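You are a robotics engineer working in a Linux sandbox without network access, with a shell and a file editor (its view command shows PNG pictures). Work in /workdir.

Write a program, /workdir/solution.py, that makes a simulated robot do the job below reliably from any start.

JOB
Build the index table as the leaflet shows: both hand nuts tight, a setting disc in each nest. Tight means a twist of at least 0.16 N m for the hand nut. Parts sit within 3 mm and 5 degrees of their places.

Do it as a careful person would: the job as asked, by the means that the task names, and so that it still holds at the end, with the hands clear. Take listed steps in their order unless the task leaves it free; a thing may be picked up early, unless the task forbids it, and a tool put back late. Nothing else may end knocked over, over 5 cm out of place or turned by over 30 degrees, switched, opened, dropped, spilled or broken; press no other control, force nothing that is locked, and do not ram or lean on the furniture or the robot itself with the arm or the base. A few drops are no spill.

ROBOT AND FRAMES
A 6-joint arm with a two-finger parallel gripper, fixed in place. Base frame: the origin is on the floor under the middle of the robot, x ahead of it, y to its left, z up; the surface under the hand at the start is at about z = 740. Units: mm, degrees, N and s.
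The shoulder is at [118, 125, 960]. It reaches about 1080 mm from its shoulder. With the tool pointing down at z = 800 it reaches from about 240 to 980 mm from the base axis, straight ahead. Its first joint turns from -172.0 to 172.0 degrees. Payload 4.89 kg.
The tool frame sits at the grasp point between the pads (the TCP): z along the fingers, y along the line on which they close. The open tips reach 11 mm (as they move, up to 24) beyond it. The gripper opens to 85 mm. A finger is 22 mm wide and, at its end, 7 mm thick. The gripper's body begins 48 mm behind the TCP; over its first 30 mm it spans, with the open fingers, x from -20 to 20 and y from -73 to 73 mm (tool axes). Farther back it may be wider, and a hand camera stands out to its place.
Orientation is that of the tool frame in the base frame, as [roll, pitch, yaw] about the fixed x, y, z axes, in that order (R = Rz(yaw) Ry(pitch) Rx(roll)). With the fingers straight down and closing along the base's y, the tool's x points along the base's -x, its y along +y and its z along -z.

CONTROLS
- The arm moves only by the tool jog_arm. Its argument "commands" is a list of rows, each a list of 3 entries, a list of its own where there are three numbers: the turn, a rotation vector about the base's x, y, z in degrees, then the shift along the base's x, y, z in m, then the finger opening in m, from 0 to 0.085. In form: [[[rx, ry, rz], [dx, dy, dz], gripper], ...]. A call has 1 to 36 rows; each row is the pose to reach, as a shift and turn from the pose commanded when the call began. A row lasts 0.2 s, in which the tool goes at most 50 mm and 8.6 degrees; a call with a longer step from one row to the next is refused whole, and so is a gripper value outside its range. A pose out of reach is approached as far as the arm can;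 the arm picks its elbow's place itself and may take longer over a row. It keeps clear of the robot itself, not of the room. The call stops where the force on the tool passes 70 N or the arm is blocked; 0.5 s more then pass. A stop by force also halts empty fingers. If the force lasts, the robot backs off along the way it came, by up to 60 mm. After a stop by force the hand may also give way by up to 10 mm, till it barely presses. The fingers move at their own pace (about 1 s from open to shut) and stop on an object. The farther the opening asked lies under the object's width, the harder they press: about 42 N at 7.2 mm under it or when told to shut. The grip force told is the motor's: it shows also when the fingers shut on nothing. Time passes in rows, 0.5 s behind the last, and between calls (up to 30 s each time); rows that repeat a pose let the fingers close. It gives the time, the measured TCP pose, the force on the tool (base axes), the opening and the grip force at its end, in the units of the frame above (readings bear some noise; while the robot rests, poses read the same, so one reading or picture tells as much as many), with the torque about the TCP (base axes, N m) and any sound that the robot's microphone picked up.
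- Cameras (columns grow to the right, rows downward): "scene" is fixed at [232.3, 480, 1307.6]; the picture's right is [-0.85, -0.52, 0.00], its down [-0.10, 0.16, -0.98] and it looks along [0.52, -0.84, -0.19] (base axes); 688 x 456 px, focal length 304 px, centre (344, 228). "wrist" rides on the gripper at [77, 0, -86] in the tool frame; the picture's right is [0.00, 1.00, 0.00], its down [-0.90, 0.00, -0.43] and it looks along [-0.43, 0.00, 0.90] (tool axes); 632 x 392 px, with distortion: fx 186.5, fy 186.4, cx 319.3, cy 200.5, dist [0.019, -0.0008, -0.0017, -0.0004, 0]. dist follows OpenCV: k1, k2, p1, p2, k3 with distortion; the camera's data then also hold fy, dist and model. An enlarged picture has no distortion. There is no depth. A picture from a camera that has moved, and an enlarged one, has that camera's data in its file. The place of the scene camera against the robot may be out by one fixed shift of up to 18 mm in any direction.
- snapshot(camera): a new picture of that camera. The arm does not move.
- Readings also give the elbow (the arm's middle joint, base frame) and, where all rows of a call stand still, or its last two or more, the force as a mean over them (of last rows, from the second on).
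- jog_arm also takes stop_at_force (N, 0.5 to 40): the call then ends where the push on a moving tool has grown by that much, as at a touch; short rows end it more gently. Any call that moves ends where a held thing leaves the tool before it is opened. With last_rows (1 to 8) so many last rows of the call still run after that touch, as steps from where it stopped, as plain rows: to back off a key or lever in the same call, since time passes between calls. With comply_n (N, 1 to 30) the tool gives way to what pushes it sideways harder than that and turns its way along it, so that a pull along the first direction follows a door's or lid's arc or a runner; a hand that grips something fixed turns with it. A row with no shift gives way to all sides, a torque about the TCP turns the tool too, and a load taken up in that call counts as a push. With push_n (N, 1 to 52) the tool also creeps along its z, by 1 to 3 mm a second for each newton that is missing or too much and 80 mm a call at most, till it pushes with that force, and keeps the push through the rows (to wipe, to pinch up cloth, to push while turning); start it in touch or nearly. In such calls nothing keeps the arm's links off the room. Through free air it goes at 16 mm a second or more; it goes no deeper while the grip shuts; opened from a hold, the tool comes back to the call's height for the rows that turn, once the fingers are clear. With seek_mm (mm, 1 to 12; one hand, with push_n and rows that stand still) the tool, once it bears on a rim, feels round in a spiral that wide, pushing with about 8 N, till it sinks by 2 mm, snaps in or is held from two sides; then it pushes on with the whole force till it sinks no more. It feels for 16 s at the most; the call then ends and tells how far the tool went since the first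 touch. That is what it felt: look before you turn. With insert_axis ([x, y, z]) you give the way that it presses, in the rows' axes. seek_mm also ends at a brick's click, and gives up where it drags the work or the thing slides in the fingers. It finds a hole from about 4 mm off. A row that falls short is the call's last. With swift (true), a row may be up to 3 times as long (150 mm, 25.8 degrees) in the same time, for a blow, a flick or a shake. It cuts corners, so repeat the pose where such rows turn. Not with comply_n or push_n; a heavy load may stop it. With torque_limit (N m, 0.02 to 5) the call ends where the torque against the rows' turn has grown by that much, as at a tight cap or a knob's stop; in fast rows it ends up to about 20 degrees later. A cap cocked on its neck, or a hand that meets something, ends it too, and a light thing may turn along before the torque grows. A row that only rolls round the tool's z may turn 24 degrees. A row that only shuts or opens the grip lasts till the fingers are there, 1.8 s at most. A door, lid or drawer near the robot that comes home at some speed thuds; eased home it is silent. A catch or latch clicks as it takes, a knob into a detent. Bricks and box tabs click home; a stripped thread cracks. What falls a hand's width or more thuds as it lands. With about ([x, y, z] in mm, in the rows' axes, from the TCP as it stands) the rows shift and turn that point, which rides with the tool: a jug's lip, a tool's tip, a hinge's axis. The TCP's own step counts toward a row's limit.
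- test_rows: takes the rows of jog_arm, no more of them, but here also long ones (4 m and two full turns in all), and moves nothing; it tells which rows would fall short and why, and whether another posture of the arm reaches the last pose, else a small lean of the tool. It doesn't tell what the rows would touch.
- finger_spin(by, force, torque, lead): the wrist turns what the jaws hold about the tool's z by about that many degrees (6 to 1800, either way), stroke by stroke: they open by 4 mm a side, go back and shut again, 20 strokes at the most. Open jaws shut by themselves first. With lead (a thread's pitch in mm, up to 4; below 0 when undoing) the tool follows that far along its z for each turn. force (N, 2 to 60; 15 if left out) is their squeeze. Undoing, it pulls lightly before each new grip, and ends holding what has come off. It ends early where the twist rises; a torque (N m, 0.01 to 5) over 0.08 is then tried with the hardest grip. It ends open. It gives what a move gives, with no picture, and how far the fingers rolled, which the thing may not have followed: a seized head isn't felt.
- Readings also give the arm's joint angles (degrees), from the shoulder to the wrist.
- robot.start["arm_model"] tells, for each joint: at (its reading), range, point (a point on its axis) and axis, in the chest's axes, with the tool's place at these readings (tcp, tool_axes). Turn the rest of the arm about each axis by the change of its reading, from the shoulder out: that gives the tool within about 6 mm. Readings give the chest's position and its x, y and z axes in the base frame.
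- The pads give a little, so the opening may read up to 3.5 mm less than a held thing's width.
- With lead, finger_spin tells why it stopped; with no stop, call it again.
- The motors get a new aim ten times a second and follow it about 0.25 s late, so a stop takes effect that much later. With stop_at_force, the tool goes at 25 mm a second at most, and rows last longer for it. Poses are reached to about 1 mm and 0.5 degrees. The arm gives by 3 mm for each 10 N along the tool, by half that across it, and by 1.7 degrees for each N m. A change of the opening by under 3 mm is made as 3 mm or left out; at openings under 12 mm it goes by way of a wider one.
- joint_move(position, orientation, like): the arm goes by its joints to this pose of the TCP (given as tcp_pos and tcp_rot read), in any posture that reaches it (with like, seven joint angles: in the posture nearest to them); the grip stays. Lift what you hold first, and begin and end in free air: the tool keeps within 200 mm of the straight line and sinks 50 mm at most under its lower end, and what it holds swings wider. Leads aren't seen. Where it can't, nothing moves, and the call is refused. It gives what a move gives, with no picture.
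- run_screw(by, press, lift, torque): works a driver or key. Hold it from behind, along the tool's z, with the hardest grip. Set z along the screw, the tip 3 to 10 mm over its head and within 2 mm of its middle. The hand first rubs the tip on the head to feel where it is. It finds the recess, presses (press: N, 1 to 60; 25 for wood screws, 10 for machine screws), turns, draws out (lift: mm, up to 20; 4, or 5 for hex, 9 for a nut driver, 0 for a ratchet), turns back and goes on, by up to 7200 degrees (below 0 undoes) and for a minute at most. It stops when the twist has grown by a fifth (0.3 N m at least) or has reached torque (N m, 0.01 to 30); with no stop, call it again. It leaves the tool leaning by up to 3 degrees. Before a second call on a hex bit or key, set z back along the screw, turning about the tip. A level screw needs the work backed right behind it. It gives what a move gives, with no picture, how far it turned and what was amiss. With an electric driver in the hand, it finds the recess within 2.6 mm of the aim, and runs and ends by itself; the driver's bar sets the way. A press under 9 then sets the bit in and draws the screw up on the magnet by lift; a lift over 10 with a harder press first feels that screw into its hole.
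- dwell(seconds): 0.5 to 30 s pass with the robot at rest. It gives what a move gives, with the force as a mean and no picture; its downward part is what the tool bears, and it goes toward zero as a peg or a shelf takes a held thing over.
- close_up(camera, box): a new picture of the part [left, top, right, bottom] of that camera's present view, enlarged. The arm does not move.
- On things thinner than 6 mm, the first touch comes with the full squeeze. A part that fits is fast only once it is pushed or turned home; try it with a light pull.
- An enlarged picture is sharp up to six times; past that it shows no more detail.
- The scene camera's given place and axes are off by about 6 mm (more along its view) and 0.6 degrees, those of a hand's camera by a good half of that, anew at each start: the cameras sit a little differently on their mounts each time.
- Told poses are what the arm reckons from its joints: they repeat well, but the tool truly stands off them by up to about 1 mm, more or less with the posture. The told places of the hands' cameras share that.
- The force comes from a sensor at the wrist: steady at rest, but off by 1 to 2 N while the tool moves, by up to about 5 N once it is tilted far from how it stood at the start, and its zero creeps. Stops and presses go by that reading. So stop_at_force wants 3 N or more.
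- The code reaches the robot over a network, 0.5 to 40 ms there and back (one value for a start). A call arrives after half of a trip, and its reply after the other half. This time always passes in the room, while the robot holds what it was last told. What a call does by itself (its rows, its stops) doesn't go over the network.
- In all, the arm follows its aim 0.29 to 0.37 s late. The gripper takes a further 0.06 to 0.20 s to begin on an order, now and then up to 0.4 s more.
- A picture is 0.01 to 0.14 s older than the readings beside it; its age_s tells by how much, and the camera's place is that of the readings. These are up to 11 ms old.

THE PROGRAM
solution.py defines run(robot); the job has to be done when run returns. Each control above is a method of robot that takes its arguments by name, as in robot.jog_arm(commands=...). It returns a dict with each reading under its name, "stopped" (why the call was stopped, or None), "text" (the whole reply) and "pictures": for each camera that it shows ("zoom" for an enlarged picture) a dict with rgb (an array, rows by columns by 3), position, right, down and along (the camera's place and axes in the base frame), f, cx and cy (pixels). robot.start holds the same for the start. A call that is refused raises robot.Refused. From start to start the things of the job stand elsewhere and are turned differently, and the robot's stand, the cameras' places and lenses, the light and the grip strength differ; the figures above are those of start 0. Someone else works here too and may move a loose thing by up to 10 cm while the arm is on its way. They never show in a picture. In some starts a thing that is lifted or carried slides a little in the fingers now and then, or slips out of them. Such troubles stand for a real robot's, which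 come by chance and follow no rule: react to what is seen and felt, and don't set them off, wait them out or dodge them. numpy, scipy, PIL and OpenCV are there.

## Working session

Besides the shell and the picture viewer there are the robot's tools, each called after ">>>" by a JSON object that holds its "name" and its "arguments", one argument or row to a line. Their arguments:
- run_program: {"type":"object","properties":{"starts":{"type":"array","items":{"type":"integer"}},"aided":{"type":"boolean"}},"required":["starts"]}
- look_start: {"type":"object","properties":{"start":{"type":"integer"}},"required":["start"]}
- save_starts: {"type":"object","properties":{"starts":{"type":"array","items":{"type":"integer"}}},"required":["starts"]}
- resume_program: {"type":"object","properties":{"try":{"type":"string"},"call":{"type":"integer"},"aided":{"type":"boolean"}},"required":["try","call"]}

Start 0 reads:
time_s: 0.0
tcp_pos: [608.5, -104.5, 1081.9]
tcp_rot: [180.0, 0.0, -180.0]
contact_force: [0.0, 0.0, 0.0]
wrist_torque: [0.0, 0.0, 0.0]
gripper_width: 85.2
grasp_force: 0.1
joint angles: [-24.7, 7.3, 0.0, 91.1, 98.5, 90.0, -24.6]
elbow: [112.0, -15.9, 1382.0]
chest position: [-0.1, 0.1, 960.1]
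chest axes: [[1.0, -0.0002, 0.0], [0.0002, 1.0, 0.0], [0.0, 0.0, 1.0]]
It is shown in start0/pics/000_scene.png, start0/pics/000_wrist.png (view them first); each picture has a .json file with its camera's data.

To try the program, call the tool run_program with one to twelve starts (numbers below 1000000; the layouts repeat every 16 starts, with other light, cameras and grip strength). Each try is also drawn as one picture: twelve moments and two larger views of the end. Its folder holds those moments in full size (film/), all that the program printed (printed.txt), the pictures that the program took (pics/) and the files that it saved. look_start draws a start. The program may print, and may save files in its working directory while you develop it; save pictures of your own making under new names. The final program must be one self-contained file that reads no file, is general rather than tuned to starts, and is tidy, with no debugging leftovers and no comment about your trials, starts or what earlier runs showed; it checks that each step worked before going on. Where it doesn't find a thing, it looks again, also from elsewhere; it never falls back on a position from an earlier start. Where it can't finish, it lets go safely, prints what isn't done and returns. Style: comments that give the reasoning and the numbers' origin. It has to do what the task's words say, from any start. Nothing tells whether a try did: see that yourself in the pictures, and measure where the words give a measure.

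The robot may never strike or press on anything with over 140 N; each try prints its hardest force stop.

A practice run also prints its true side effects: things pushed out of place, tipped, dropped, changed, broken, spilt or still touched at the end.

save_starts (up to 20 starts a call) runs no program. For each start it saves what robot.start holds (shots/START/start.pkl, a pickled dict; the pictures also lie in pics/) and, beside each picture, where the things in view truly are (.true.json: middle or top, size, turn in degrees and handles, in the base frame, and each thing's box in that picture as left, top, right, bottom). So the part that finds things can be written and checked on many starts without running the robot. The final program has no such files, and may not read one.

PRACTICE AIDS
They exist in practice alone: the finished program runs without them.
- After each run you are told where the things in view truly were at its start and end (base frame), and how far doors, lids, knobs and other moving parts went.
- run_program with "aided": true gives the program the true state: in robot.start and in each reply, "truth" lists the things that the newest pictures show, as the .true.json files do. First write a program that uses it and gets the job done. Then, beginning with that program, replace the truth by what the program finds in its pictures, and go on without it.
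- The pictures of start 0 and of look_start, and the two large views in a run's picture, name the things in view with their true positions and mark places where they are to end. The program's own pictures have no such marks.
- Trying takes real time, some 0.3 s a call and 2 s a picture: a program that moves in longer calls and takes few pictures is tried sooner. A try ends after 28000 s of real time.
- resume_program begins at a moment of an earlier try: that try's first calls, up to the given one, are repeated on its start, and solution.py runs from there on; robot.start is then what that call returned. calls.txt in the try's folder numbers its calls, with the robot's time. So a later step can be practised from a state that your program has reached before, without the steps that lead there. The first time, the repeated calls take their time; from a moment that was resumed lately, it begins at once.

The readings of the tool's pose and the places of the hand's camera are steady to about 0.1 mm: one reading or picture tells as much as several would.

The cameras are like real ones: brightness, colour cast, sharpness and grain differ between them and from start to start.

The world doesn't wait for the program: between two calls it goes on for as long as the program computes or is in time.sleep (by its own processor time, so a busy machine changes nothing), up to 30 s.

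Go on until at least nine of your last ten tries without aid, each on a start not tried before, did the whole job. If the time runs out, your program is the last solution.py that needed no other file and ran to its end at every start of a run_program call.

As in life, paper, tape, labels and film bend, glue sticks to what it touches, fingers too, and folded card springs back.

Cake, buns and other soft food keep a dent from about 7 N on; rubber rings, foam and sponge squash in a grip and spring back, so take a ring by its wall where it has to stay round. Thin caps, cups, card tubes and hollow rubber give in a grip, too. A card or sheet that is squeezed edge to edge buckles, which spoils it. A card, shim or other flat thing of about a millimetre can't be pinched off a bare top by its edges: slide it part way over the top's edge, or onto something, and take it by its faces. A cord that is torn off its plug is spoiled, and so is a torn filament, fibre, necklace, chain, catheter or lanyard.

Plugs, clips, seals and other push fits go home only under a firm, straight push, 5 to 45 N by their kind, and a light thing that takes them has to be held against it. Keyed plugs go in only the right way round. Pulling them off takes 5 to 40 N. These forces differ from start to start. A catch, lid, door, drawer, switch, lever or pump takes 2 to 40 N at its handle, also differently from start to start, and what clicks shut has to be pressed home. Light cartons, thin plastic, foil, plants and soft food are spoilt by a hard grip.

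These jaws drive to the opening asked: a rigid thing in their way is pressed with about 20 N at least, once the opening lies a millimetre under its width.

```bash
cd /workdir && ls -laR . | head -50 && cat start0/pics/*.json
```

```text
.:
total 16
drwxr-xr-x  4 agent agent 4096 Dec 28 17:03 .
drwxr-xr-x 22 root  root  4096 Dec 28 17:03 ..
drwxr-xr-x  2 agent agent 4096 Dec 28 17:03 pics
drwxr-xr-x  3 agent agent 4096 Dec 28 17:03 start0

./pics:
total 8
drwxr-xr-x 2 agent agent 4096 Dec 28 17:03 .
drwxr-xr-x 4 agent agent 4096 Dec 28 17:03 ..

./start0:
total 12
drwxr-xr-x 3 agent agent 4096 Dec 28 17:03 .
drwxr-xr-x 4 agent agent 4096 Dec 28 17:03 ..
drwxr-xr-x 2 agent agent 4096 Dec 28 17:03 pics

./start0/pics:
total 852
drwxr-xr-x 2 agent agent   4096 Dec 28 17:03 .
drwxr-xr-x 3 agent agent   4096 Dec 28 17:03 ..
-rw-r--r-- 1 agent agent    197 Jan  1  1970 000_scene.json
-rw-r--r-- 1 agent agent 501201 Jan  1  1970 000_scene.png
-rw-r--r-- 1 agent agent    273 Jan  1  1970 000_wrist.json
-rw-r--r-- 1 agent agent 351108 Jan  1  1970 000_wrist.png
{"position": [232.3, 480.0, 1307.6], "right": [-0.8512, -0.5248, 0.0], "down": [-0.0971, 0.1575, -0.9827], "along": [0.5158, -0.8365, -0.1851], "f": 303.6, "cx": 344.0, "cy": 228.0, "age_s": 0.031}{"position": [531.9, -104.3, 1168.3], "right": [-0.0008, 1.0, 0.0006], "down": [0.9023, 0.0005, 0.4311], "along": [0.4311, 0.0009, -0.9023], "f": 186.5, "cx": 319.3, "cy": 200.5, "fy": 186.4, "dist": [0.019, -0.0008, -0.0017, -0.0004, 0], "model": "radial", "age_s": 0.024}
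```

View /workdir/start0/pics/000_scene.png

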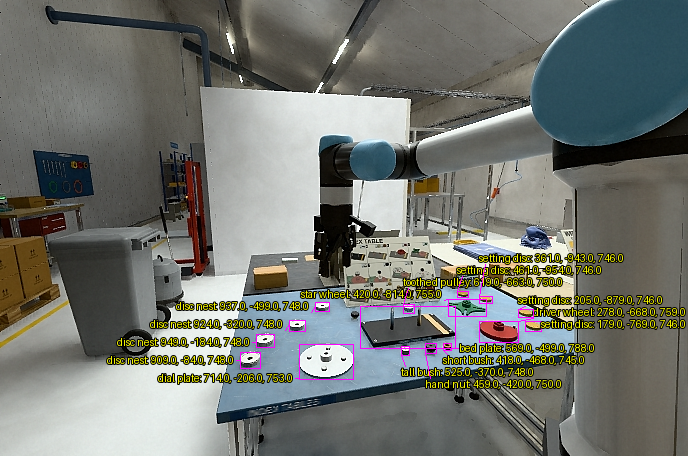

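View /workdir/start0/pics/000_wrist.png

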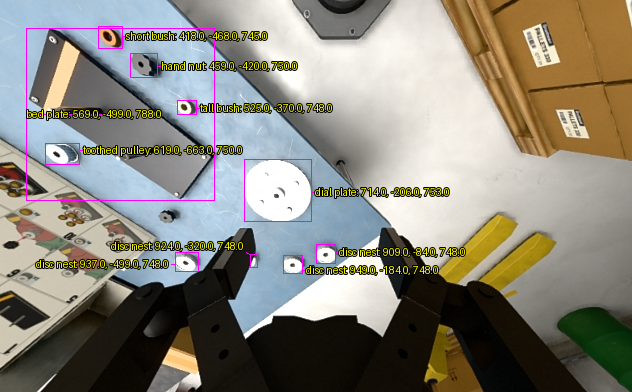

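>>> {"name": "save_starts", "arguments": {
  "starts": [0,1,2,3,4,5,6,7,8,9,10,11,12,13,14,15]
}}

```text
shots/0: start.pkl, pics/000_scene.true.json, pics/000_wrist.true.json
shots/1: start.pkl, pics/000_scene.true.json, pics/000_wrist.true.json
shots/2: start.pkl, pics/000_scene.true.json, pics/000_wrist.true.json
shots/3: start.pkl, pics/000_scene.true.json, pics/000_wrist.true.json
shots/4: start.pkl, pics/000_scene.true.json, pics/000_wrist.true.json
shots/5: start.pkl, pics/000_scene.true.json, pics/000_wrist.true.json
shots/6: start.pkl, pics/000_scene.true.json, pics/000_wrist.true.json
shots/7: start.pkl, pics/000_scene.true.json, pics/000_wrist.true.json
shots/8: start.pkl, pics/000_scene.true.json, pics/000_wrist.true.json
shots/9: start.pkl, pics/000_scene.true.json, pics/000_wrist.true.json
shots/10: start.pkl, pics/000_scene.true.json, pics/000_wrist.true.json
shots/11: start.pkl, pics/000_scene.true.json, pics/000_wrist.true.json
shots/12: start.pkl, pics/000_scene.true.json, pics/000_wrist.true.json
shots/13: start.pkl, pics/000_scene.true.json, pics/000_wrist.true.json
shots/14: start.pkl, pics/000_scene.true.json, pics/000_wrist.true.json
shots/15: start.pkl, pics/000_scene.true.json, pics/000_wrist.true.json
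```

```bash
cd /workdir && nproc && free -g && python3 -c "import cv2,scipy,numpy,sys;print(cv2.__version__,scipy.__version__,numpy.__version__,sys.version)"; pip list 2>/dev/null | head -50
```

```text
2
               total        used        free      shared  buff/cache   available
Mem:               3           0           3           0           0           3
Swap:              0           0           0
4.12.0 1.16.1 2.3.5 3.13.15 (main, Aug  5 2026, 12:25:43) [GCC 15.3.0]
```

```bash
cd /workdir && cat shots/0/pics/000_scene.true.json; echo; cat shots/0/pics/000_wrist.true.json; echo; python3 -c "
import pickle
d=pickle.load(open('shots/0/start.pkl','rb'))
for k,v in d.items():
    if k=='pictures':
        for c,p in v.items():
            print(c,{a:(b if a!='rgb' else b.shape) for a,b in p.items()})
    else: print(k,v)
"
```

```text
{"time_s": 0.0, "things": [{"name": "bed plate", "centre": [569.0, -499.0, 788.0], "size": [300.0, 150.0, 97.0], "yaw": -135.0, "tilt": 0, "foot_top_z": [740.0, 837.0], "box": [360, 306, 455, 348]}, {"name": "short bush", "centre": [418.0, -468.0, 745.0], "size": [26.0, 25.0, 10.0], "yaw": -4.0, "tilt": 0, "foot_top_z": [740.0, 750.0], "box": [443, 343, 451, 350]}, {"name": "tall bush", "centre": [525.0, -370.0, 748.0], "size": [26.0, 25.0, 16.0], "yaw": 145.0, "tilt": 0, "foot_top_z": [740.0, 756.0], "box": [401, 346, 409, 355]}, {"name": "driver wheel", "centre": [278.0, -668.0, 759.0], "size": [144.0, 122.0, 39.0], "yaw": -130.0, "tilt": 0, "foot_top_z": [740.0, 779.0], "box": [479, 321, 518, 342]}, {"name": "star wheel", "centre": [420.0, -814.0, 755.0], "size": [121.0, 121.0, 31.0], "yaw": -38.0, "tilt": 0, "foot_top_z": [740.0, 771.0], "box": [448, 299, 486, 316]}, {"name": "toothed pulley", "centre": [619.0, -663.0, 750.0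], "size": [40.0, 40.0, 20.0], "yaw": -164.0, "tilt": 0, "foot_top_z": [740.0, 760.0], "box": [403, 304, 414, 313]}, {"name": "dial plate", "centre": [714.0, -206.0, 753.0], "size": [164.0, 164.0, 26.0], "yaw": -17.0, "tilt": 0, "foot_top_z": [740.0, 766.0], "box": [299, 344, 353, 379]}, {"name": "disc nest", "centre": [924.0, -320.0, 748.0], "size": [57.0, 57.0, 16.0], "yaw": -65.0, "tilt": 0, "foot_top_z": [740.0, 756.0], "box": [289, 320, 305, 331]}, {"name": "setting disc", "centre": [179.0, -769.0, 746.0], "size": [50.0, 50.0, 12.0], "yaw": 38.0, "tilt": 0, "foot_top_z": [740.0, 752.0], "box": [525, 321, 541, 331]}, {"name": "disc nest", "centre": [909.0, -84.0, 748.0], "size": [57.0, 57.0, 16.0], "yaw": -22.0, "tilt": 0, "foot_top_z": [740.0, 756.0], "box": [240, 352, 260, 368]}, {"name": "setting disc", "centre": [461.0, -954.0, 746.0], "size": [50.0, 50.0, 12.0], "yaw": 161.0, "tilt": 0, "foot_top_z": [740.0, 752.0], "box": [457, 291, 468, 297]}, {"name": "disc nest", "centre": [949.0, -184.0, 748.0], "size": [57.0, 57.0, 16.0], "yaw": -151.0, "tilt": 0, "foot_top_z": [740.0, 756.0], "box": [256, 334, 274, 347]}, {"name": "setting disc", "centre": [205.0, -879.0, 746.0], "size": [50.0, 50.0, 12.0], "yaw": -129.0, "tilt": 0, "foot_top_z": [740.0, 752.0], "box": [518, 309, 533, 317]}, {"name": "disc nest", "centre": [937.0, -499.0, 748.0], "size": [57.0, 57.0, 16.0], "yaw": -10.0, "tilt": 0, "foot_top_z": [740.0, 756.0], "box": [315, 302, 329, 311]}, {"name": "setting disc", "centre": [361.0, -943.0, 746.0], "size": [50.0, 50.0, 12.0], "yaw": 30.0, "tilt": 0, "foot_top_z": [740.0, 752.0], "box": [479, 296, 492, 303]}, {"name": "hand nut", "centre": [459.0, -420.0, 750.0], "size": [33.0, 33.0, 21.0], "yaw": 65.0, "tilt": 0, "foot_top_z": [740.0, 761.0], "box": [425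, 343, 436, 353]}]}
{"time_s": 0.0, "things": [{"name": "bed plate", "centre": [569.0, -499.0, 788.0], "size": [300.0, 150.0, 97.0], "yaw": -135.0, "tilt": 0, "foot_top_z": [740.0, 837.0], "box": [26, 28, 214, 200]}, {"name": "short bush", "centre": [418.0, -468.0, 745.0], "size": [26.0, 25.0, 10.0], "yaw": -4.0, "tilt": 0, "foot_top_z": [740.0, 750.0], "box": [98, 26, 122, 48]}, {"name": "tall bush", "centre": [525.0, -370.0, 748.0], "size": [26.0, 25.0, 16.0], "yaw": 145.0, "tilt": 0, "foot_top_z": [740.0, 756.0], "box": [177, 100, 196, 114]}, {"name": "driver wheel", "centre": [278.0, -668.0, 759.0], "size": [144.0, 122.0, 39.0], "yaw": -130.0, "tilt": 0, "foot_top_z": [740.0, 779.0]}, {"name": "star wheel", "centre": [420.0, -814.0, 755.0], "size": [121.0, 121.0, 31.0], "yaw": -38.0, "tilt": 0, "foot_top_z": [740.0, 771.0]}, {"name": "toothed pulley", "centre": [619.0, -663.0, 750.0], "size": [40.0, 40.0, 20.0], "yaw": -164.0, "tilt": 0, "foot_top_z": [740.0, 760.0], "box": [45, 143, 79, 164]}, {"name": "dial plate", "centre": [714.0, -206.0, 753.0], "size": [164.0, 164.0, 26.0], "yaw": -17.0, "tilt": 0, "foot_top_z": [740.0, 766.0], "box": [244, 159, 311, 221]}, {"name": "disc nest", "centre": [924.0, -320.0, 748.0], "size": [57.0, 57.0, 16.0], "yaw": -65.0, "tilt": 0, "foot_top_z": [740.0, 756.0], "box": [250, 254, 257, 267]}, {"name": "setting disc", "centre": [179.0, -769.0, 746.0], "size": [50.0, 50.0, 12.0], "yaw": 38.0, "tilt": 0, "foot_top_z": [740.0, 752.0]}, {"name": "disc nest", "centre": [909.0, -84.0, 748.0], "size": [57.0, 57.0, 16.0], "yaw": -22.0, "tilt": 0, "foot_top_z": [740.0, 756.0], "box": [316, 244, 335, 263]}, {"name": "setting disc", "centre": [461.0, -954.0, 746.0], "size": [50.0, 50.0, 12.0], "yaw": 161.0, "tilt": 0, "foot_top_z": [740.0, 752.0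]}, {"name": "disc nest", "centre": [949.0, -184.0, 748.0], "size": [57.0, 57.0, 16.0], "yaw": -151.0, "tilt": 0, "foot_top_z": [740.0, 756.0], "box": [283, 255, 302, 273]}, {"name": "setting disc", "centre": [205.0, -879.0, 746.0], "size": [50.0, 50.0, 12.0], "yaw": -129.0, "tilt": 0, "foot_top_z": [740.0, 752.0]}, {"name": "disc nest", "centre": [937.0, -499.0, 748.0], "size": [57.0, 57.0, 16.0], "yaw": -10.0, "tilt": 0, "foot_top_z": [740.0, 756.0], "box": [175, 252, 198, 271]}, {"name": "setting disc", "centre": [361.0, -943.0, 746.0], "size": [50.0, 50.0, 12.0], "yaw": 30.0, "tilt": 0, "foot_top_z": [740.0, 752.0]}, {"name": "hand nut", "centre": [459.0, -420.0, 750.0], "size": [33.0, 33.0, 21.0], "yaw": 65.0, "tilt": 0, "foot_top_z": [740.0, 761.0], "box": [130, 53, 157, 77]}]}
stopped None
text time_s: 0.0
tcp_pos: [608.5, -104.5, 1081.9]
tcp_rot: [180.0, 0.0, -180.0]
contact_force: [0.0, 0.0, 0.0]
wrist_torque: [0.0, 0.0, 0.0]
gripper_width: 85.2
grasp_force: 0.1
joint angles: [-24.7, 7.3, 0.0, 91.1, 98.5, 90.0, -24.6]
elbow: [112.0, -15.9, 1382.0]
chest position: [-0.1, 0.1, 960.1]
chest axes: [[1.0, -0.0002, 0.0], [0.0002, 1.0, 0.0], [0.0, 0.0, 1.0]]
time_s 0.0
tcp_pos [608.5, -104.5, 1081.9]
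tcp_rot [180.0, 0.0, -180.0]
contact_force [0.0, 0.0, 0.0]
wrist_torque [0.0, 0.0, 0.0]
gripper_width 85.2
grasp_force 0.1
joint angles [-24.7, 7.3, 0.0, 91.1, 98.5, 90.0, -24.6]
elbow [112.0, -15.9, 1382.0]
chest position [-0.1, 0.1, 960.1]
chest axes [[1.0, -0.0002, 0.0], [0.0002, 1.0, 0.0], [0.0, 0.0, 1.0]]
scene {'position': array([ 232.3,  480. , 1307.6]), 'right': array([-0.8512, -0.5248,  0.    ]), 'down': array([-0.0971,  0.1575, -0.9827]), 'along': array([ 0.5158, -0.8365, -0.1851]), 'f': 303.6, 'cx': 344.0, 'cy': 228.0, 'age_s': 0.031, 'rgb': (456, 688, 3)}
wrist {'position': array([ 531.9, -104.3, 1168.3]), 'right': array([-8.e-04,  1.e+00,  6.e-04]), 'down': array([9.023e-01, 5.000e-04, 4.311e-01]), 'along': array([ 4.311e-01,  9.000e-04, -9.023e-01]), 'f': 186.5, 'cx': 319.3, 'cy': 200.5, 'fy': 186.4, 'dist': array([ 0.019 , -0.0008, -0.0017, -0.0004,  0.    ]), 'model': 'radial', 'age_s': 0.024, 'rgb': (392, 632, 3)}
arm_model {'at': [-24.65, 7.31, 0.0, 91.15, 98.49, 89.99, -24.65], 'range': [[-170.0, 170.0], [-95.0, 112.0], [0.0, 0.0], [2.0, 164.0], [-66.0, 273.0], [-170.0, 170.0], [-175.0, 175.0]], 'point': [[60.0, 0.0, 0.0], [117.6, 125.4, 0.0], [117.6, 125.4, 0.0], [112.1, -16.2, 421.5], [464.5, -177.9, 363.8], [517.5, -62.5, 363.8], [608.4, -104.2, 263.9]], 'axis': [[0.0, 0.0, 1.0], [0.4171, 0.9089, 0.0], [0.0, 0.0, 0.0], [0.4171, 0.9089, 0.0], [-0.4171, -0.9089, 0.0], [-0.9089, 0.4171, -0.0004], [0.0004, -0.0001, -1.0]], 'slides': [False, False, False, False, False, False, False], 'tcp': [608.5, -104.2, 121.8], 'tool_axes': [[-1.0, 0.0001, -0.0004], [0.0001, 1.0, -0.0001], [0.0004, -0.0001, -1.0]]}
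```

```bash
cd /workdir && cat > solution.py <<'EOF'
import numpy as np, pickle
def run(robot):
    r = robot.close_up(camera="scene", box=[335, 228, 445, 302])
    print(r["text"])
    print({k:(v if k!='rgb' else v.shape) for k,v in r["pictures"]["zoom"].items()})
    r = robot.close_up(camera="scene", box=[350, 280, 550, 370])
    r = robot.close_up(camera="scene", box=[230, 290, 380, 390])
    r = robot.close_up(camera="wrist", box=[10, 10, 230, 210])
    print({k:(v if k!='rgb' else v.shape) for k,v in r["pictures"]["zoom"].items()})
    print(robot.start.get("truth"))
EOF
python3 - <<'EOF'
import json
from PIL import Image
for s in range(16):
    d=json.load(open(f'/workdir/shots/{s}/pics/000_scene.true.json'))
    import pickle
    p=pickle.load(open(f'/workdir/shots/{s}/start.pkl','rb'))
    print(s,p['tcp_pos'],p['tcp_rot'],p['joint angles'],p['chest position'],p['pictures']['scene']['position'],p['pictures']['scene']['f'],p['pictures']['wrist']['f'],p['pictures']['wrist']['rgb'].shape)
    for t in d['things']:
        print('    ',t['name'],t['centre'],t['size'],t['yaw'],t['foot_top_z'])
EOF
```

```text
0 [608.5, -104.5, 1081.9] [180.0, 0.0, -180.0] [-24.7, 7.3, 0.0, 91.1, 98.5, 90.0, -24.6] [-0.1, 0.1, 960.1] [ 232.3  480.  1307.6] 303.6 186.5 (392, 632, 3)
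     bed plate [569.0, -499.0, 788.0] [300.0, 150.0, 97.0] -135.0 [740.0, 837.0]
     short bush [418.0, -468.0, 745.0] [26.0, 25.0, 10.0] -4.0 [740.0, 750.0]
     tall bush [525.0, -370.0, 748.0] [26.0, 25.0, 16.0] 145.0 [740.0, 756.0]
     driver wheel [278.0, -668.0, 759.0] [144.0, 122.0, 39.0] -130.0 [740.0, 779.0]
     star wheel [420.0, -814.0, 755.0] [121.0, 121.0, 31.0] -38.0 [740.0, 771.0]
     toothed pulley [619.0, -663.0, 750.0] [40.0, 40.0, 20.0] -164.0 [740.0, 760.0]
     dial plate [714.0, -206.0, 753.0] [164.0, 164.0, 26.0] -17.0 [740.0, 766.0]
     disc nest [924.0, -320.0, 748.0] [57.0, 57.0, 16.0] -65.0 [740.0, 756.0]
     setting disc [179.0, -769.0, 746.0] [50.0, 50.0, 12.0] 38.0 [740.0, 752.0]
     disc nest [909.0, -84.0, 748.0] [57.0, 57.0, 16.0] -22.0 [740.0, 756.0]
     setting disc [461.0, -954.0, 746.0] [50.0, 50.0, 12.0] 161.0 [740.0, 752.0]
     disc nest [949.0, -184.0, 748.0] [57.0, 57.0, 16.0] -151.0 [740.0, 756.0]
     setting disc [205.0, -879.0, 746.0] [50.0, 50.0, 12.0] -129.0 [740.0, 752.0]
     disc nest [937.0, -499.0, 748.0] [57.0, 57.0, 16.0] -10.0 [740.0, 756.0]
     setting disc [361.0, -943.0, 746.0] [50.0, 50.0, 12.0] 30.0 [740.0, 752.0]
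     hand nut [459.0, -420.0, 750.0] [33.0, 33.0, 21.0] 65.0 [740.0, 761.0]
1 [199.9, -411.9, 1106.1] [-179.9, 0.0, 180.0] [-89.2, -10.5, 0.0, 104.9, 94.4, 90.0, -89.2] [-0.0, -0.0, 960.0] [  61.6 -653.5 1291.5] 230.6 186.5 (392, 632, 3)
     bed plate [548.0, -517.0, 788.0] [300.0, 150.0, 97.0] 137.0 [740.0, 837.0]
     short bush [381.0, -389.0, 745.0] [26.0, 25.0, 10.0] 41.0 [740.0, 750.0]
     tall bush [577.0, -238.0, 748.0] [26.0, 25.0, 16.0] 68.0 [740.0, 756.0]
     driver wheel [228.0, -665.0, 759.0] [144.0, 122.0, 39.0] -139.0 [740.0, 779.0]
     star wheel [436.0, -712.0, 755.0] [121.0, 121.0, 31.0] -131.0 [740.0, 771.0]
     toothed pulley [316.0, -586.0, 750.0] [40.0, 40.0, 20.0] -61.0 [740.0, 760.0]
     dial plate [985.0, -344.0, 753.0] [164.0, 164.0, 26.0] 104.0 [740.0, 766.0]
     disc nest [706.0, -348.0, 748.0] [57.0, 57.0, 16.0] -127.0 [740.0, 756.0]
     setting disc [294.0, -790.0, 746.0] [50.0, 50.0, 12.0] -77.0 [740.0, 752.0]
     disc nest [688.0, -236.0, 748.0] [57.0, 57.0, 16.0] -114.0 [740.0, 756.0]
     setting disc [154.0, -787.0, 746.0] [50.0, 50.0, 12.0] -139.0 [740.0, 752.0]
     disc nest [851.0, -461.0, 748.0] [57.0, 57.0, 16.0] -121.0 [740.0, 756.0]
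     setting disc [226.0, -983.0, 746.0] [50.0, 50.0, 12.0] -84.0 [740.0, 752.0]
     disc nest [805.0, -125.0, 748.0] [57.0, 57.0, 16.0] 45.0 [740.0, 756.0]
     setting disc [175.0, -886.0, 746.0] [50.0, 50.0, 12.0] 119.0 [740.0, 752.0]
     hand nut [77.0, -756.0, 750.0] [33.0, 33.0, 21.0] 23.0 [740.0, 761.0]
2 [-109.4, -768.2, 1034.4] [180.0, 0.0, 179.9] [-112.2, 41.8, 0.0, 48.3, 90.1, 90.0, -112.2] [0.0, 0.1, 960.0] [  64.5 -639.9 1295. ] 230.6 186.5 (392, 632, 3)
     bed plate [475.0, -461.0, 788.0] [300.0, 150.0, 97.0] -135.0 [740.0, 837.0]
     short bush [283.0, -351.0, 745.0] [26.0, 25.0, 10.0] 46.0 [740.0, 750.0]
     tall bush [388.0, -221.0, 748.0] [26.0, 25.0, 16.0] -139.0 [740.0, 756.0]
     driver wheel [207.0, -564.0, 759.0] [144.0, 122.0, 39.0] -131.0 [740.0, 779.0]
     star wheel [296.0, -749.0, 755.0] [121.0, 121.0, 31.0] -142.0 [740.0, 771.0]
     toothed pulley [344.0, -417.0, 750.0] [40.0, 40.0, 20.0] 105.0 [740.0, 760.0]
     dial plate [583.0, -195.0, 753.0] [164.0, 164.0, 26.0] -135.0 [740.0, 766.0]
     disc nest [824.0, -365.0, 748.0] [57.0, 57.0, 16.0] -20.0 [740.0, 756.0]
     setting disc [89.0, -643.0, 746.0] [50.0, 50.0, 12.0] 150.0 [740.0, 752.0]
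     disc nest [388.0, -321.0, 748.0] [57.0, 57.0, 16.0] -12.0 [740.0, 756.0]
     setting disc [153.0, -724.0, 746.0] [50.0, 50.0, 12.0] -15.0 [740.0, 752.0]
     disc nest [814.0, -183.0, 748.0] [57.0, 57.0, 16.0] 67.0 [740.0, 756.0]
     setting disc [187.0, -812.0, 746.0] [50.0, 50.0, 12.0] -46.0 [740.0, 752.0]
     disc nest [665.0, -77.0, 748.0] [57.0, 57.0, 16.0] 160.0 [740.0, 756.0]
     setting disc [365.0, -900.0, 746.0] [50.0, 50.0, 12.0] 96.0 [740.0, 752.0]
     hand nut [57.0, -567.0, 750.0] [33.0, 33.0, 21.0] 118.0 [740.0, 761.0]
3 [264.6, -558.7, 1037.7] [180.0, 0.0, 180.0] [-82.9, 13.5, 0.0, 90.3, 103.8, 90.0, -82.9] [0.1, -0.0, 960.0] [ 397.   479.9 1458.6] 352.7 186.5 (392, 632, 3)
     bed plate [457.0, -428.0, 788.0] [300.0, 150.0, 97.0] 51.0 [740.0, 837.0]
     short bush [416.0, -691.0, 745.0] [26.0, 25.0, 10.0] -128.0 [740.0, 750.0]
     tall bush [357.0, -297.0, 748.0] [26.0, 25.0, 16.0] -44.0 [740.0, 756.0]
     driver wheel [228.0, -561.0, 759.0] [144.0, 122.0, 39.0] 134.0 [740.0, 779.0]
     star wheel [296.0, -727.0, 755.0] [121.0, 121.0, 31.0] 55.0 [740.0, 771.0]
     toothed pulley [629.0, -447.0, 750.0] [40.0, 40.0, 20.0] 46.0 [740.0, 760.0]
     dial plate [612.0, -189.0, 753.0] [164.0, 164.0, 26.0] -133.0 [740.0, 766.0]
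     disc nest [665.0, -339.0, 748.0] [57.0, 57.0, 16.0] -122.0 [740.0, 756.0]
     setting disc [148.0, -763.0, 746.0] [50.0, 50.0, 12.0] -26.0 [740.0, 752.0]
     disc nest [907.0, -206.0, 748.0] [57.0, 57.0, 16.0] 18.0 [740.0, 756.0]
     setting disc [157.0, -908.0, 746.0] [50.0, 50.0, 12.0] 131.0 [740.0, 752.0]
     disc nest [750.0, -410.0, 748.0] [57.0, 57.0, 16.0] -18.0 [740.0, 756.0]
     setting disc [280.0, -899.0, 746.0] [50.0, 50.0, 12.0] -9.0 [740.0, 752.0]
     disc nest [766.0, -120.0, 748.0] [57.0, 57.0, 16.0] 162.0 [740.0, 756.0]
     setting disc [99.0, -594.0, 746.0] [50.0, 50.0, 12.0] 98.0 [740.0, 752.0]
     hand nut [252.0, -387.0, 750.0] [33.0, 33.0, 21.0] -139.0 [740.0, 761.0]
4 [501.8, -184.6, 1036.1] [180.0, 0.0, -180.0] [-38.9, -2.3, 0.0, 108.1, 105.7, 90.0, -38.9] [-0.1, 0.2, 960.0] [  63.3 -651.9 1451.3] 276.9 186.5 (392, 632, 3)
     bed plate [505.0, -515.0, 788.0] [300.0, 150.0, 97.0] -132.0 [740.0, 837.0]
     short bush [460.0, -290.0, 745.0] [26.0, 25.0, 10.0] 110.0 [740.0, 750.0]
     tall bush [331.0, -325.0, 748.0] [26.0, 25.0, 16.0] -167.0 [740.0, 756.0]
     driver wheel [150.0, -559.0, 759.0] [144.0, 122.0, 39.0] -34.0 [740.0, 779.0]
     star wheel [339.0, -697.0, 755.0] [121.0, 121.0, 31.0] -119.0 [740.0, 771.0]
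     toothed pulley [238.0, -455.0, 750.0] [40.0, 40.0, 20.0] 50.0 [740.0, 760.0]
     dial plate [604.0, -207.0, 753.0] [164.0, 164.0, 26.0] -137.0 [740.0, 766.0]
     disc nest [934.0, -372.0, 748.0] [57.0, 57.0, 16.0] 15.0 [740.0, 756.0]
     setting disc [212.0, -735.0, 746.0] [50.0, 50.0, 12.0] 41.0 [740.0, 752.0]
     disc nest [423.0, -367.0, 748.0] [57.0, 57.0, 16.0] -130.0 [740.0, 756.0]
     setting disc [65.0, -806.0, 746.0] [50.0, 50.0, 12.0] -162.0 [740.0, 752.0]
     disc nest [787.0, -143.0, 748.0] [57.0, 57.0, 16.0] 55.0 [740.0, 756.0]
     setting disc [297.0, -971.0, 746.0] [50.0, 50.0, 12.0] -105.0 [740.0, 752.0]
     disc nest [717.0, -35.0, 748.0] [57.0, 57.0, 16.0] 31.0 [740.0, 756.0]
     setting disc [302.0, -834.0, 746.0] [50.0, 50.0, 12.0] 61.0 [740.0, 752.0]
     hand nut [93.0, -717.0, 750.0] [33.0, 33.0, 21.0] -6.0 [740.0, 761.0]
5 [274.4, -529.9, 1037.4] [180.0, 0.0, -180.0] [-81.5, 10.3, 0.0, 94.2, 104.6, 90.0, -81.5] [-0.0, 0.0, 959.9] [ 395.3  482.5 1455.4] 326.4 186.5 (392, 632, 3)
     bed plate [475.0, -542.0, 788.0] [300.0, 150.0, 97.0] -130.0 [740.0, 837.0]
     short bush [470.0, -718.0, 745.0] [26.0, 25.0, 10.0] -26.0 [740.0, 750.0]
     tall bush [397.0, -395.0, 748.0] [26.0, 25.0, 16.0] 116.0 [740.0, 756.0]
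     driver wheel [132.0, -655.0, 759.0] [144.0, 122.0, 39.0] -21.0 [740.0, 779.0]
     star wheel [352.0, -772.0, 755.0] [121.0, 121.0, 31.0] -130.0 [740.0, 771.0]
     toothed pulley [347.0, -421.0, 750.0] [40.0, 40.0, 20.0] 44.0 [740.0, 760.0]
     dial plate [581.0, -257.0, 753.0] [164.0, 164.0, 26.0] -129.0 [740.0, 766.0]
     disc nest [778.0, -123.0, 748.0] [57.0, 57.0, 16.0] -74.0 [740.0, 756.0]
     setting disc [56.0, -802.0, 746.0] [50.0, 50.0, 12.0] -84.0 [740.0, 752.0]
     disc nest [804.0, -480.0, 748.0] [57.0, 57.0, 16.0] -24.0 [740.0, 756.0]
     setting disc [219.0, -802.0, 746.0] [50.0, 50.0, 12.0] -126.0 [740.0, 752.0]
     disc nest [758.0, -301.0, 748.0] [57.0, 57.0, 16.0] 61.0 [740.0, 756.0]
     setting disc [382.0, -968.0, 746.0] [50.0, 50.0, 12.0] 60.0 [740.0, 752.0]
     disc nest [703.0, -423.0, 748.0] [57.0, 57.0, 16.0] -42.0 [740.0, 756.0]
     setting disc [292.0, -929.0, 746.0] [50.0, 50.0, 12.0] -154.0 [740.0, 752.0]
     hand nut [206.0, -519.0, 750.0] [33.0, 33.0, 21.0] 133.0 [740.0, 761.0]
6 [381.0, -302.7, 1053.1] [180.0, 0.0, 180.0] [-61.0, -8.4, 0.0, 111.0, 102.5, 90.0, -61.0] [-0.1, 0.0, 959.9] [ 227.7 -650.1 1449.4] 300.3 186.5 (392, 632, 3)
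     bed plate [502.0, -498.0, 788.0] [300.0, 150.0, 97.0] -137.0 [740.0, 837.0]
     short bush [695.0, -490.0, 745.0] [26.0, 25.0, 10.0] 46.0 [740.0, 750.0]
     tall bush [478.0, -301.0, 748.0] [26.0, 25.0, 16.0] -100.0 [740.0, 756.0]
     driver wheel [226.0, -604.0, 759.0] [144.0, 122.0, 39.0] -136.0 [740.0, 779.0]
     star wheel [355.0, -729.0, 755.0] [121.0, 121.0, 31.0] -127.0 [740.0, 771.0]
     toothed pulley [273.0, -478.0, 750.0] [40.0, 40.0, 20.0] -65.0 [740.0, 760.0]
     dial plate [651.0, -175.0, 753.0] [164.0, 164.0, 26.0] 40.0 [740.0, 766.0]
     disc nest [699.0, -362.0, 748.0] [57.0, 57.0, 16.0] 23.0 [740.0, 756.0]
     setting disc [182.0, -867.0, 746.0] [50.0, 50.0, 12.0] -17.0 [740.0, 752.0]
     disc nest [843.0, -399.0, 748.0] [57.0, 57.0, 16.0] 37.0 [740.0, 756.0]
     setting disc [427.0, -883.0, 746.0] [50.0, 50.0, 12.0] 179.0 [740.0, 752.0]
     disc nest [758.0, -77.0, 748.0] [57.0, 57.0, 16.0] 127.0 [740.0, 756.0]
     setting disc [157.0, -731.0, 746.0] [50.0, 50.0, 12.0] 172.0 [740.0, 752.0]
     disc nest [822.0, -306.0, 748.0] [57.0, 57.0, 16.0] 39.0 [740.0, 756.0]
     setting disc [581.0, -592.0, 746.0] [50.0, 50.0, 12.0] -40.0 [740.0, 752.0]
     hand nut [117.0, -665.0, 750.0] [33.0, 33.0, 21.0] -136.0 [740.0, 761.0]
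7 [98.7, -544.7, 1089.3] [180.0, 0.0, -180.0] [-100.1, 5.5, 0.0, 92.0, 97.5, 90.0, -100.2] [0.2, 0.0, 960.1] [ 223.9 -649.8 1448.5] 282.9 186.5 (392, 632, 3)
     bed plate [437.0, -552.0, 788.0] [300.0, 150.0, 97.0] -159.0 [740.0, 837.0]
     short bush [322.0, -400.0, 745.0] [26.0, 25.0, 10.0] 156.0 [740.0, 750.0]
     tall bush [408.0, -353.0, 748.0] [26.0, 25.0, 16.0] 51.0 [740.0, 756.0]
     driver wheel [140.0, -650.0, 759.0] [144.0, 122.0, 39.0] -128.0 [740.0, 779.0]
     star wheel [249.0, -766.0, 755.0] [121.0, 121.0, 31.0] -43.0 [740.0, 771.0]
     toothed pulley [291.0, -451.0, 750.0] [40.0, 40.0, 20.0] -124.0 [740.0, 760.0]
     dial plate [557.0, -243.0, 753.0] [164.0, 164.0, 26.0] 48.0 [740.0, 766.0]
     disc nest [861.0, -410.0, 748.0] [57.0, 57.0, 16.0] 98.0 [740.0, 756.0]
     setting disc [106.0, -870.0, 746.0] [50.0, 50.0, 12.0] 40.0 [740.0, 752.0]
     disc nest [637.0, -426.0, 748.0] [57.0, 57.0, 16.0] -115.0 [740.0, 756.0]
     setting disc [-8.0, -773.0, 746.0] [50.0, 50.0, 12.0] 26.0 [740.0, 752.0]
     disc nest [756.0, -345.0, 748.0] [57.0, 57.0, 16.0] -28.0 [740.0, 756.0]
     setting disc [435.0, -917.0, 746.0] [50.0, 50.0, 12.0] 149.0 [740.0, 752.0]
     disc nest [862.0, -248.0, 748.0] [57.0, 57.0, 16.0] -79.0 [740.0, 756.0]
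     setting disc [172.0, -913.0, 746.0] [50.0, 50.0, 12.0] -66.0 [740.0, 752.0]
     hand nut [179.0, -518.0, 750.0] [33.0, 33.0, 21.0] 89.0 [740.0, 761.0]
8 [184.3, -506.6, 1042.8] [-180.0, 0.0, -180.0] [-91.1, 3.4, 0.0, 101.3, 104.7, 90.0, -91.1] [-0.1, -0.1, 960.1] [ 400.4 -499.9 1448.1] 337.6 186.5 (392, 632, 3)
     bed plate [508.0, -503.0, 788.0] [300.0, 150.0, 97.0] -127.0 [740.0, 837.0]
     short bush [396.0, -347.0, 745.0] [26.0, 25.0, 10.0] -156.0 [740.0, 750.0]
     tall bush [625.0, -576.0, 748.0] [26.0, 25.0, 16.0] -5.0 [740.0, 756.0]
     driver wheel [174.0, -552.0, 759.0] [144.0, 122.0, 39.0] 62.0 [740.0, 779.0]
     star wheel [334.0, -761.0, 755.0] [121.0, 121.0, 31.0] 34.0 [740.0, 771.0]
     toothed pulley [441.0, -298.0, 750.0] [40.0, 40.0, 20.0] 63.0 [740.0, 760.0]
     dial plate [650.0, -201.0, 753.0] [164.0, 164.0, 26.0] -40.0 [740.0, 766.0]
     disc nest [719.0, -357.0, 748.0] [57.0, 57.0, 16.0] 103.0 [740.0, 756.0]
     setting disc [73.0, -640.0, 746.0] [50.0, 50.0, 12.0] -55.0 [740.0, 752.0]
     disc nest [816.0, -269.0, 748.0] [57.0, 57.0, 16.0] -35.0 [740.0, 756.0]
     setting disc [145.0, -802.0, 746.0] [50.0, 50.0, 12.0] -136.0 [740.0, 752.0]
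     disc nest [873.0, -165.0, 748.0] [57.0, 57.0, 16.0] 47.0 [740.0, 756.0]
     setting disc [224.0, -844.0, 746.0] [50.0, 50.0, 12.0] -105.0 [740.0, 752.0]
     disc nest [913.0, -319.0, 748.0] [57.0, 57.0, 16.0] 12.0 [740.0, 756.0]
     setting disc [106.0, -726.0, 746.0] [50.0, 50.0, 12.0] 60.0 [740.0, 752.0]
     hand nut [531.0, -774.0, 750.0] [33.0, 33.0, 21.0] 3.0 [740.0, 761.0]
9 [212.7, -386.7, 1073.1] [-180.0, 0.0, -180.0] [-87.3, -12.8, 0.0, 111.5, 98.8, 90.0, -87.2] [0.0, 0.1, 960.1] [  60.3 -645.2 1291.1] 254.1 186.5 (392, 632, 3)
     bed plate [486.0, -453.0, 788.0] [300.0, 150.0, 97.0] -127.0 [740.0, 837.0]
     short bush [574.0, -597.0, 745.0] [26.0, 25.0, 10.0] -158.0 [740.0, 750.0]
     tall bush [485.0, -267.0, 748.0] [26.0, 25.0, 16.0] 37.0 [740.0, 756.0]
     driver wheel [229.0, -598.0, 759.0] [144.0, 122.0, 39.0] -135.0 [740.0, 779.0]
     star wheel [347.0, -677.0, 755.0] [121.0, 121.0, 31.0] 42.0 [740.0, 771.0]
     toothed pulley [141.0, -541.0, 750.0] [40.0, 40.0, 20.0] 24.0 [740.0, 760.0]
     dial plate [666.0, -232.0, 753.0] [164.0, 164.0, 26.0] 136.0 [740.0, 766.0]
     disc nest [928.0, -237.0, 748.0] [57.0, 57.0, 16.0] 59.0 [740.0, 756.0]
     setting disc [93.0, -758.0, 746.0] [50.0, 50.0, 12.0] 132.0 [740.0, 752.0]
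     disc nest [757.0, -318.0, 748.0] [57.0, 57.0, 16.0] -135.0 [740.0, 756.0]
     setting disc [96.0, -642.0, 746.0] [50.0, 50.0, 12.0] 91.0 [740.0, 752.0]
     disc nest [843.0, -459.0, 748.0] [57.0, 57.0, 16.0] 16.0 [740.0, 756.0]
     setting disc [384.0, -790.0, 746.0] [50.0, 50.0, 12.0] 141.0 [740.0, 752.0]
     disc nest [809.0, -94.0, 748.0] [57.0, 57.0, 16.0] -143.0 [740.0, 756.0]
     setting disc [259.0, -776.0, 746.0] [50.0, 50.0, 12.0] -178.0 [740.0, 752.0]
     hand nut [350.0, -344.0, 750.0] [33.0, 33.0, 21.0] 148.0 [740.0, 761.0]
10 [467.6, -183.7, 1065.6] [-179.9, 0.0, 180.0] [-41.7, -7.9, 0.0, 108.7, 100.8, 90.1, -41.7] [0.1, 0.1, 960.1] [ 223.5 -501.5 1288.5] 230.6 186.5 (392, 632, 3)
     bed plate [607.0, -487.0, 788.0] [300.0, 150.0, 97.0] 37.0 [740.0, 837.0]
     short bush [636.0, -251.0, 745.0] [26.0, 25.0, 10.0] 23.0 [740.0, 750.0]
     tall bush [443.0, -409.0, 748.0] [26.0, 25.0, 16.0] -48.0 [740.0, 756.0]
     driver wheel [303.0, -540.0, 759.0] [144.0, 122.0, 39.0] -141.0 [740.0, 779.0]
     star wheel [415.0, -663.0, 755.0] [121.0, 121.0, 31.0] -127.0 [740.0, 771.0]
     toothed pulley [579.0, -293.0, 750.0] [40.0, 40.0, 20.0] 10.0 [740.0, 760.0]
     dial plate [716.0, -152.0, 753.0] [164.0, 164.0, 26.0] -49.0 [740.0, 766.0]
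     disc nest [814.0, -385.0, 748.0] [57.0, 57.0, 16.0] 163.0 [740.0, 756.0]
     setting disc [182.0, -620.0, 746.0] [50.0, 50.0, 12.0] -164.0 [740.0, 752.0]
     disc nest [822.0, -268.0, 748.0] [57.0, 57.0, 16.0] -145.0 [740.0, 756.0]
     setting disc [278.0, -700.0, 746.0] [50.0, 50.0, 12.0] 92.0 [740.0, 752.0]
     disc nest [913.0, -160.0, 748.0] [57.0, 57.0, 16.0] 22.0 [740.0, 756.0]
     setting disc [296.0, -796.0, 746.0] [50.0, 50.0, 12.0] -151.0 [740.0, 752.0]
     disc nest [890.0, -5.0, 748.0] [57.0, 57.0, 16.0] 45.0 [740.0, 756.0]
     setting disc [470.0, -783.0, 746.0] [50.0, 50.0, 12.0] -115.0 [740.0, 752.0]
     hand nut [388.0, -446.0, 750.0] [33.0, 33.0, 21.0] -14.0 [740.0, 761.0]
11 [548.4, -12.4, 1110.2] [-180.0, 0.0, 179.9] [-17.4, -2.8, 0.0, 97.5, 94.7, 90.0, -17.3] [0.0, 0.1, 959.9] [ 393.3  629.8 1460. ] 298.1 186.5 (392, 632, 3)
     bed plate [543.0, -378.0, 788.0] [300.0, 150.0, 97.0] 45.0 [740.0, 837.0]
     short bush [550.0, -195.0, 745.0] [26.0, 25.0, 10.0] 157.0 [740.0, 750.0]
     tall bush [707.0, -433.0, 748.0] [26.0, 25.0, 16.0] -132.0 [740.0, 756.0]
     driver wheel [269.0, -495.0, 759.0] [144.0, 122.0, 39.0] 134.0 [740.0, 779.0]
     star wheel [441.0, -621.0, 755.0] [121.0, 121.0, 31.0] -119.0 [740.0, 771.0]
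     toothed pulley [342.0, -358.0, 750.0] [40.0, 40.0, 20.0] -37.0 [740.0, 760.0]
     dial plate [659.0, -102.0, 753.0] [164.0, 164.0, 26.0] -136.0 [740.0, 766.0]
     disc nest [956.0, -284.0, 748.0] [57.0, 57.0, 16.0] 55.0 [740.0, 756.0]
     setting disc [174.0, -614.0, 746.0] [50.0, 50.0, 12.0] 132.0 [740.0, 752.0]
     disc nest [798.0, -281.0, 748.0] [57.0, 57.0, 16.0] 34.0 [740.0, 756.0]
     setting disc [235.0, -834.0, 746.0] [50.0, 50.0, 12.0] -152.0 [740.0, 752.0]
     disc nest [940.0, -115.0, 748.0] [57.0, 57.0, 16.0] 7.0 [740.0, 756.0]
     setting disc [317.0, -696.0, 746.0] [50.0, 50.0, 12.0] 0.0 [740.0, 752.0]
     disc nest [842.0, -154.0, 748.0] [57.0, 57.0, 16.0] 98.0 [740.0, 756.0]
     setting disc [445.0, -832.0, 746.0] [50.0, 50.0, 12.0] 37.0 [740.0, 752.0]
     hand nut [424.0, -288.0, 750.0] [33.0, 33.0, 21.0] -119.0 [740.0, 761.0]
12 [312.7, -359.1, 1045.4] [180.0, 0.0, 180.0] [-72.6, -8.5, 0.0, 112.2, 103.7, 90.0, -72.6] [0.1, 0.1, 960.0] [ 225.  -648.4 1447.8] 258.8 186.5 (392, 632, 3)
     bed plate [423.0, -514.0, 788.0] [300.0, 150.0, 97.0] -138.0 [740.0, 837.0]
     short bush [517.0, -330.0, 745.0] [26.0, 25.0, 10.0] -132.0 [740.0, 750.0]
     tall bush [369.0, -277.0, 748.0] [26.0, 25.0, 16.0] 72.0 [740.0, 756.0]
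     driver wheel [151.0, -613.0, 759.0] [144.0, 122.0, 39.0] -135.0 [740.0, 779.0]
     star wheel [304.0, -923.0, 755.0] [121.0, 121.0, 31.0] -53.0 [740.0, 771.0]
     toothed pulley [298.0, -401.0, 750.0] [40.0, 40.0, 20.0] -153.0 [740.0, 760.0]
     dial plate [578.0, -220.0, 753.0] [164.0, 164.0, 26.0] -130.0 [740.0, 766.0]
     disc nest [670.0, -387.0, 748.0] [57.0, 57.0, 16.0] -145.0 [740.0, 756.0]
     setting disc [79.0, -766.0, 746.0] [50.0, 50.0, 12.0] 102.0 [740.0, 752.0]
     disc nest [427.0, -322.0, 748.0] [57.0, 57.0, 16.0] 43.0 [740.0, 756.0]
     setting disc [2.0, -825.0, 746.0] [50.0, 50.0, 12.0] -94.0 [740.0, 752.0]
     disc nest [842.0, -372.0, 748.0] [57.0, 57.0, 16.0] -19.0 [740.0, 756.0]
     setting disc [272.0, -737.0, 746.0] [50.0, 50.0, 12.0] -119.0 [740.0, 752.0]
     disc nest [672.0, -82.0, 748.0] [57.0, 57.0, 16.0] -58.0 [740.0, 756.0]
     setting disc [142.0, -944.0, 746.0] [50.0, 50.0, 12.0] -22.0 [740.0, 752.0]
     hand nut [16.0, -657.0, 750.0] [33.0, 33.0, 21.0] 72.0 [740.0, 761.0]
13 [411.8, -219.5, 1064.7] [-180.0, 0.0, -180.0] [-50.8, -12.7, 0.0, 112.7, 99.9, 90.0, -50.8] [-0.2, -0.2, 960.0] [  57.3 -500.9 1289.3] 230.6 186.5 (392, 632, 3)
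     bed plate [519.0, -533.0, 788.0] [300.0, 150.0, 97.0] -136.0 [740.0, 837.0]
     short bush [403.0, -456.0, 745.0] [26.0, 25.0, 10.0] -115.0 [740.0, 750.0]
     tall bush [728.0, -458.0, 748.0] [26.0, 25.0, 16.0] 3.0 [740.0, 756.0]
     driver wheel [222.0, -610.0, 759.0] [144.0, 122.0, 39.0] 49.0 [740.0, 779.0]
     star wheel [379.0, -760.0, 755.0] [121.0, 121.0, 31.0] -134.0 [740.0, 771.0]
     toothed pulley [114.0, -732.0, 750.0] [40.0, 40.0, 20.0] -44.0 [740.0, 760.0]
     dial plate [618.0, -190.0, 753.0] [164.0, 164.0, 26.0] 43.0 [740.0, 766.0]
     disc nest [685.0, -355.0, 748.0] [57.0, 57.0, 16.0] -163.0 [740.0, 756.0]
     setting disc [92.0, -843.0, 746.0] [50.0, 50.0, 12.0] -26.0 [740.0, 752.0]
     disc nest [838.0, -346.0, 748.0] [57.0, 57.0, 16.0] -135.0 [740.0, 756.0]
     setting disc [231.0, -875.0, 746.0] [50.0, 50.0, 12.0] -138.0 [740.0, 752.0]
     disc nest [861.0, -234.0, 748.0] [57.0, 57.0, 16.0] -47.0 [740.0, 756.0]
     setting disc [224.0, -769.0, 746.0] [50.0, 50.0, 12.0] 122.0 [740.0, 752.0]
     disc nest [788.0, -65.0, 748.0] [57.0, 57.0, 16.0] -41.0 [740.0, 756.0]
     setting disc [32.0, -708.0, 746.0] [50.0, 50.0, 12.0] 174.0 [740.0, 752.0]
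     hand nut [346.0, -425.0, 750.0] [33.0, 33.0, 21.0] -34.0 [740.0, 761.0]
14 [338.2, -290.4, 1054.1] [180.0, 0.0, -180.0] [-65.7, -14.4, 0.0, 115.5, 101.1, 90.0, -65.7] [-0.1, -0.2, 960.0] [ 399.5 -500.5 1447.1] 299.9 186.5 (392, 632, 3)
     bed plate [451.0, -437.0, 788.0] [300.0, 150.0, 97.0] -133.0 [740.0, 837.0]
     short bush [386.0, -225.0, 745.0] [26.0, 25.0, 10.0] 161.0 [740.0, 750.0]
     tall bush [693.0, -401.0, 748.0] [26.0, 25.0, 16.0] -14.0 [740.0, 756.0]
     driver wheel [243.0, -679.0, 759.0] [144.0, 122.0, 39.0] 144.0 [740.0, 779.0]
     star wheel [335.0, -903.0, 755.0] [121.0, 121.0, 31.0] 143.0 [740.0, 771.0]
     toothed pulley [200.0, -450.0, 750.0] [40.0, 40.0, 20.0] -62.0 [740.0, 760.0]
     dial plate [600.0, -220.0, 753.0] [164.0, 164.0, 26.0] -136.0 [740.0, 766.0]
     disc nest [884.0, -161.0, 748.0] [57.0, 57.0, 16.0] 132.0 [740.0, 756.0]
     setting disc [143.0, -837.0, 746.0] [50.0, 50.0, 12.0] -133.0 [740.0, 752.0]
     disc nest [749.0, -331.0, 748.0] [57.0, 57.0, 16.0] -136.0 [740.0, 756.0]
     setting disc [72.0, -747.0, 746.0] [50.0, 50.0, 12.0] 166.0 [740.0, 752.0]
     disc nest [824.0, -235.0, 748.0] [57.0, 57.0, 16.0] -135.0 [740.0, 756.0]
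     setting disc [455.0, -642.0, 746.0] [50.0, 50.0, 12.0] 37.0 [740.0, 752.0]
     disc nest [705.0, -86.0, 748.0] [57.0, 57.0, 16.0] -56.0 [740.0, 756.0]
     setting disc [464.0, -833.0, 746.0] [50.0, 50.0, 12.0] -13.0 [740.0, 752.0]
     hand nut [241.0, -392.0, 750.0] [33.0, 33.0, 21.0] 19.0 [740.0, 761.0]
15 [67.9, -479.0, 1072.3] [-179.9, 0.0, 180.0] [-105.3, -3.5, 0.0, 103.8, 100.4, 90.0, -105.3] [0.1, 0.2, 960.0] [ 393.8 -645.9 1449.4] 250.8 186.5 (392, 632, 3)
     bed plate [427.0, -520.0, 788.0] [300.0, 150.0, 97.0] 44.0 [740.0, 837.0]
     short bush [409.0, -317.0, 745.0] [26.0, 25.0, 10.0] -47.0 [740.0, 750.0]
     tall bush [436.0, -713.0, 748.0] [26.0, 25.0, 16.0] -10.0 [740.0, 756.0]
     driver wheel [217.0, -676.0, 759.0] [144.0, 122.0, 39.0] 134.0 [740.0, 779.0]
     star wheel [146.0, -864.0, 755.0] [121.0, 121.0, 31.0] 72.0 [740.0, 771.0]
     toothed pulley [579.0, -583.0, 750.0] [40.0, 40.0, 20.0] -150.0 [740.0, 760.0]
     dial plate [566.0, -299.0, 753.0] [164.0, 164.0, 26.0] -48.0 [740.0, 766.0]
     disc nest [648.0, -442.0, 748.0] [57.0, 57.0, 16.0] -117.0 [740.0, 756.0]
     setting disc [37.0, -676.0, 746.0] [50.0, 50.0, 12.0] 169.0 [740.0, 752.0]
     disc nest [661.0, -158.0, 748.0] [57.0, 57.0, 16.0] 159.0 [740.0, 756.0]
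     setting disc [-49.0, -840.0, 746.0] [50.0, 50.0, 12.0] -157.0 [740.0, 752.0]
     disc nest [751.0, -285.0, 748.0] [57.0, 57.0, 16.0] 132.0 [740.0, 756.0]
     setting disc [323.0, -769.0, 746.0] [50.0, 50.0, 12.0] 14.0 [740.0, 752.0]
     disc nest [810.0, -588.0, 748.0] [57.0, 57.0, 16.0] 39.0 [740.0, 756.0]
     setting disc [400.0, -968.0, 746.0] [50.0, 50.0, 12.0] -90.0 [740.0, 752.0]
     hand nut [266.0, -499.0, 750.0] [33.0, 33.0, 21.0] 37.0 [740.0, 761.0]
```

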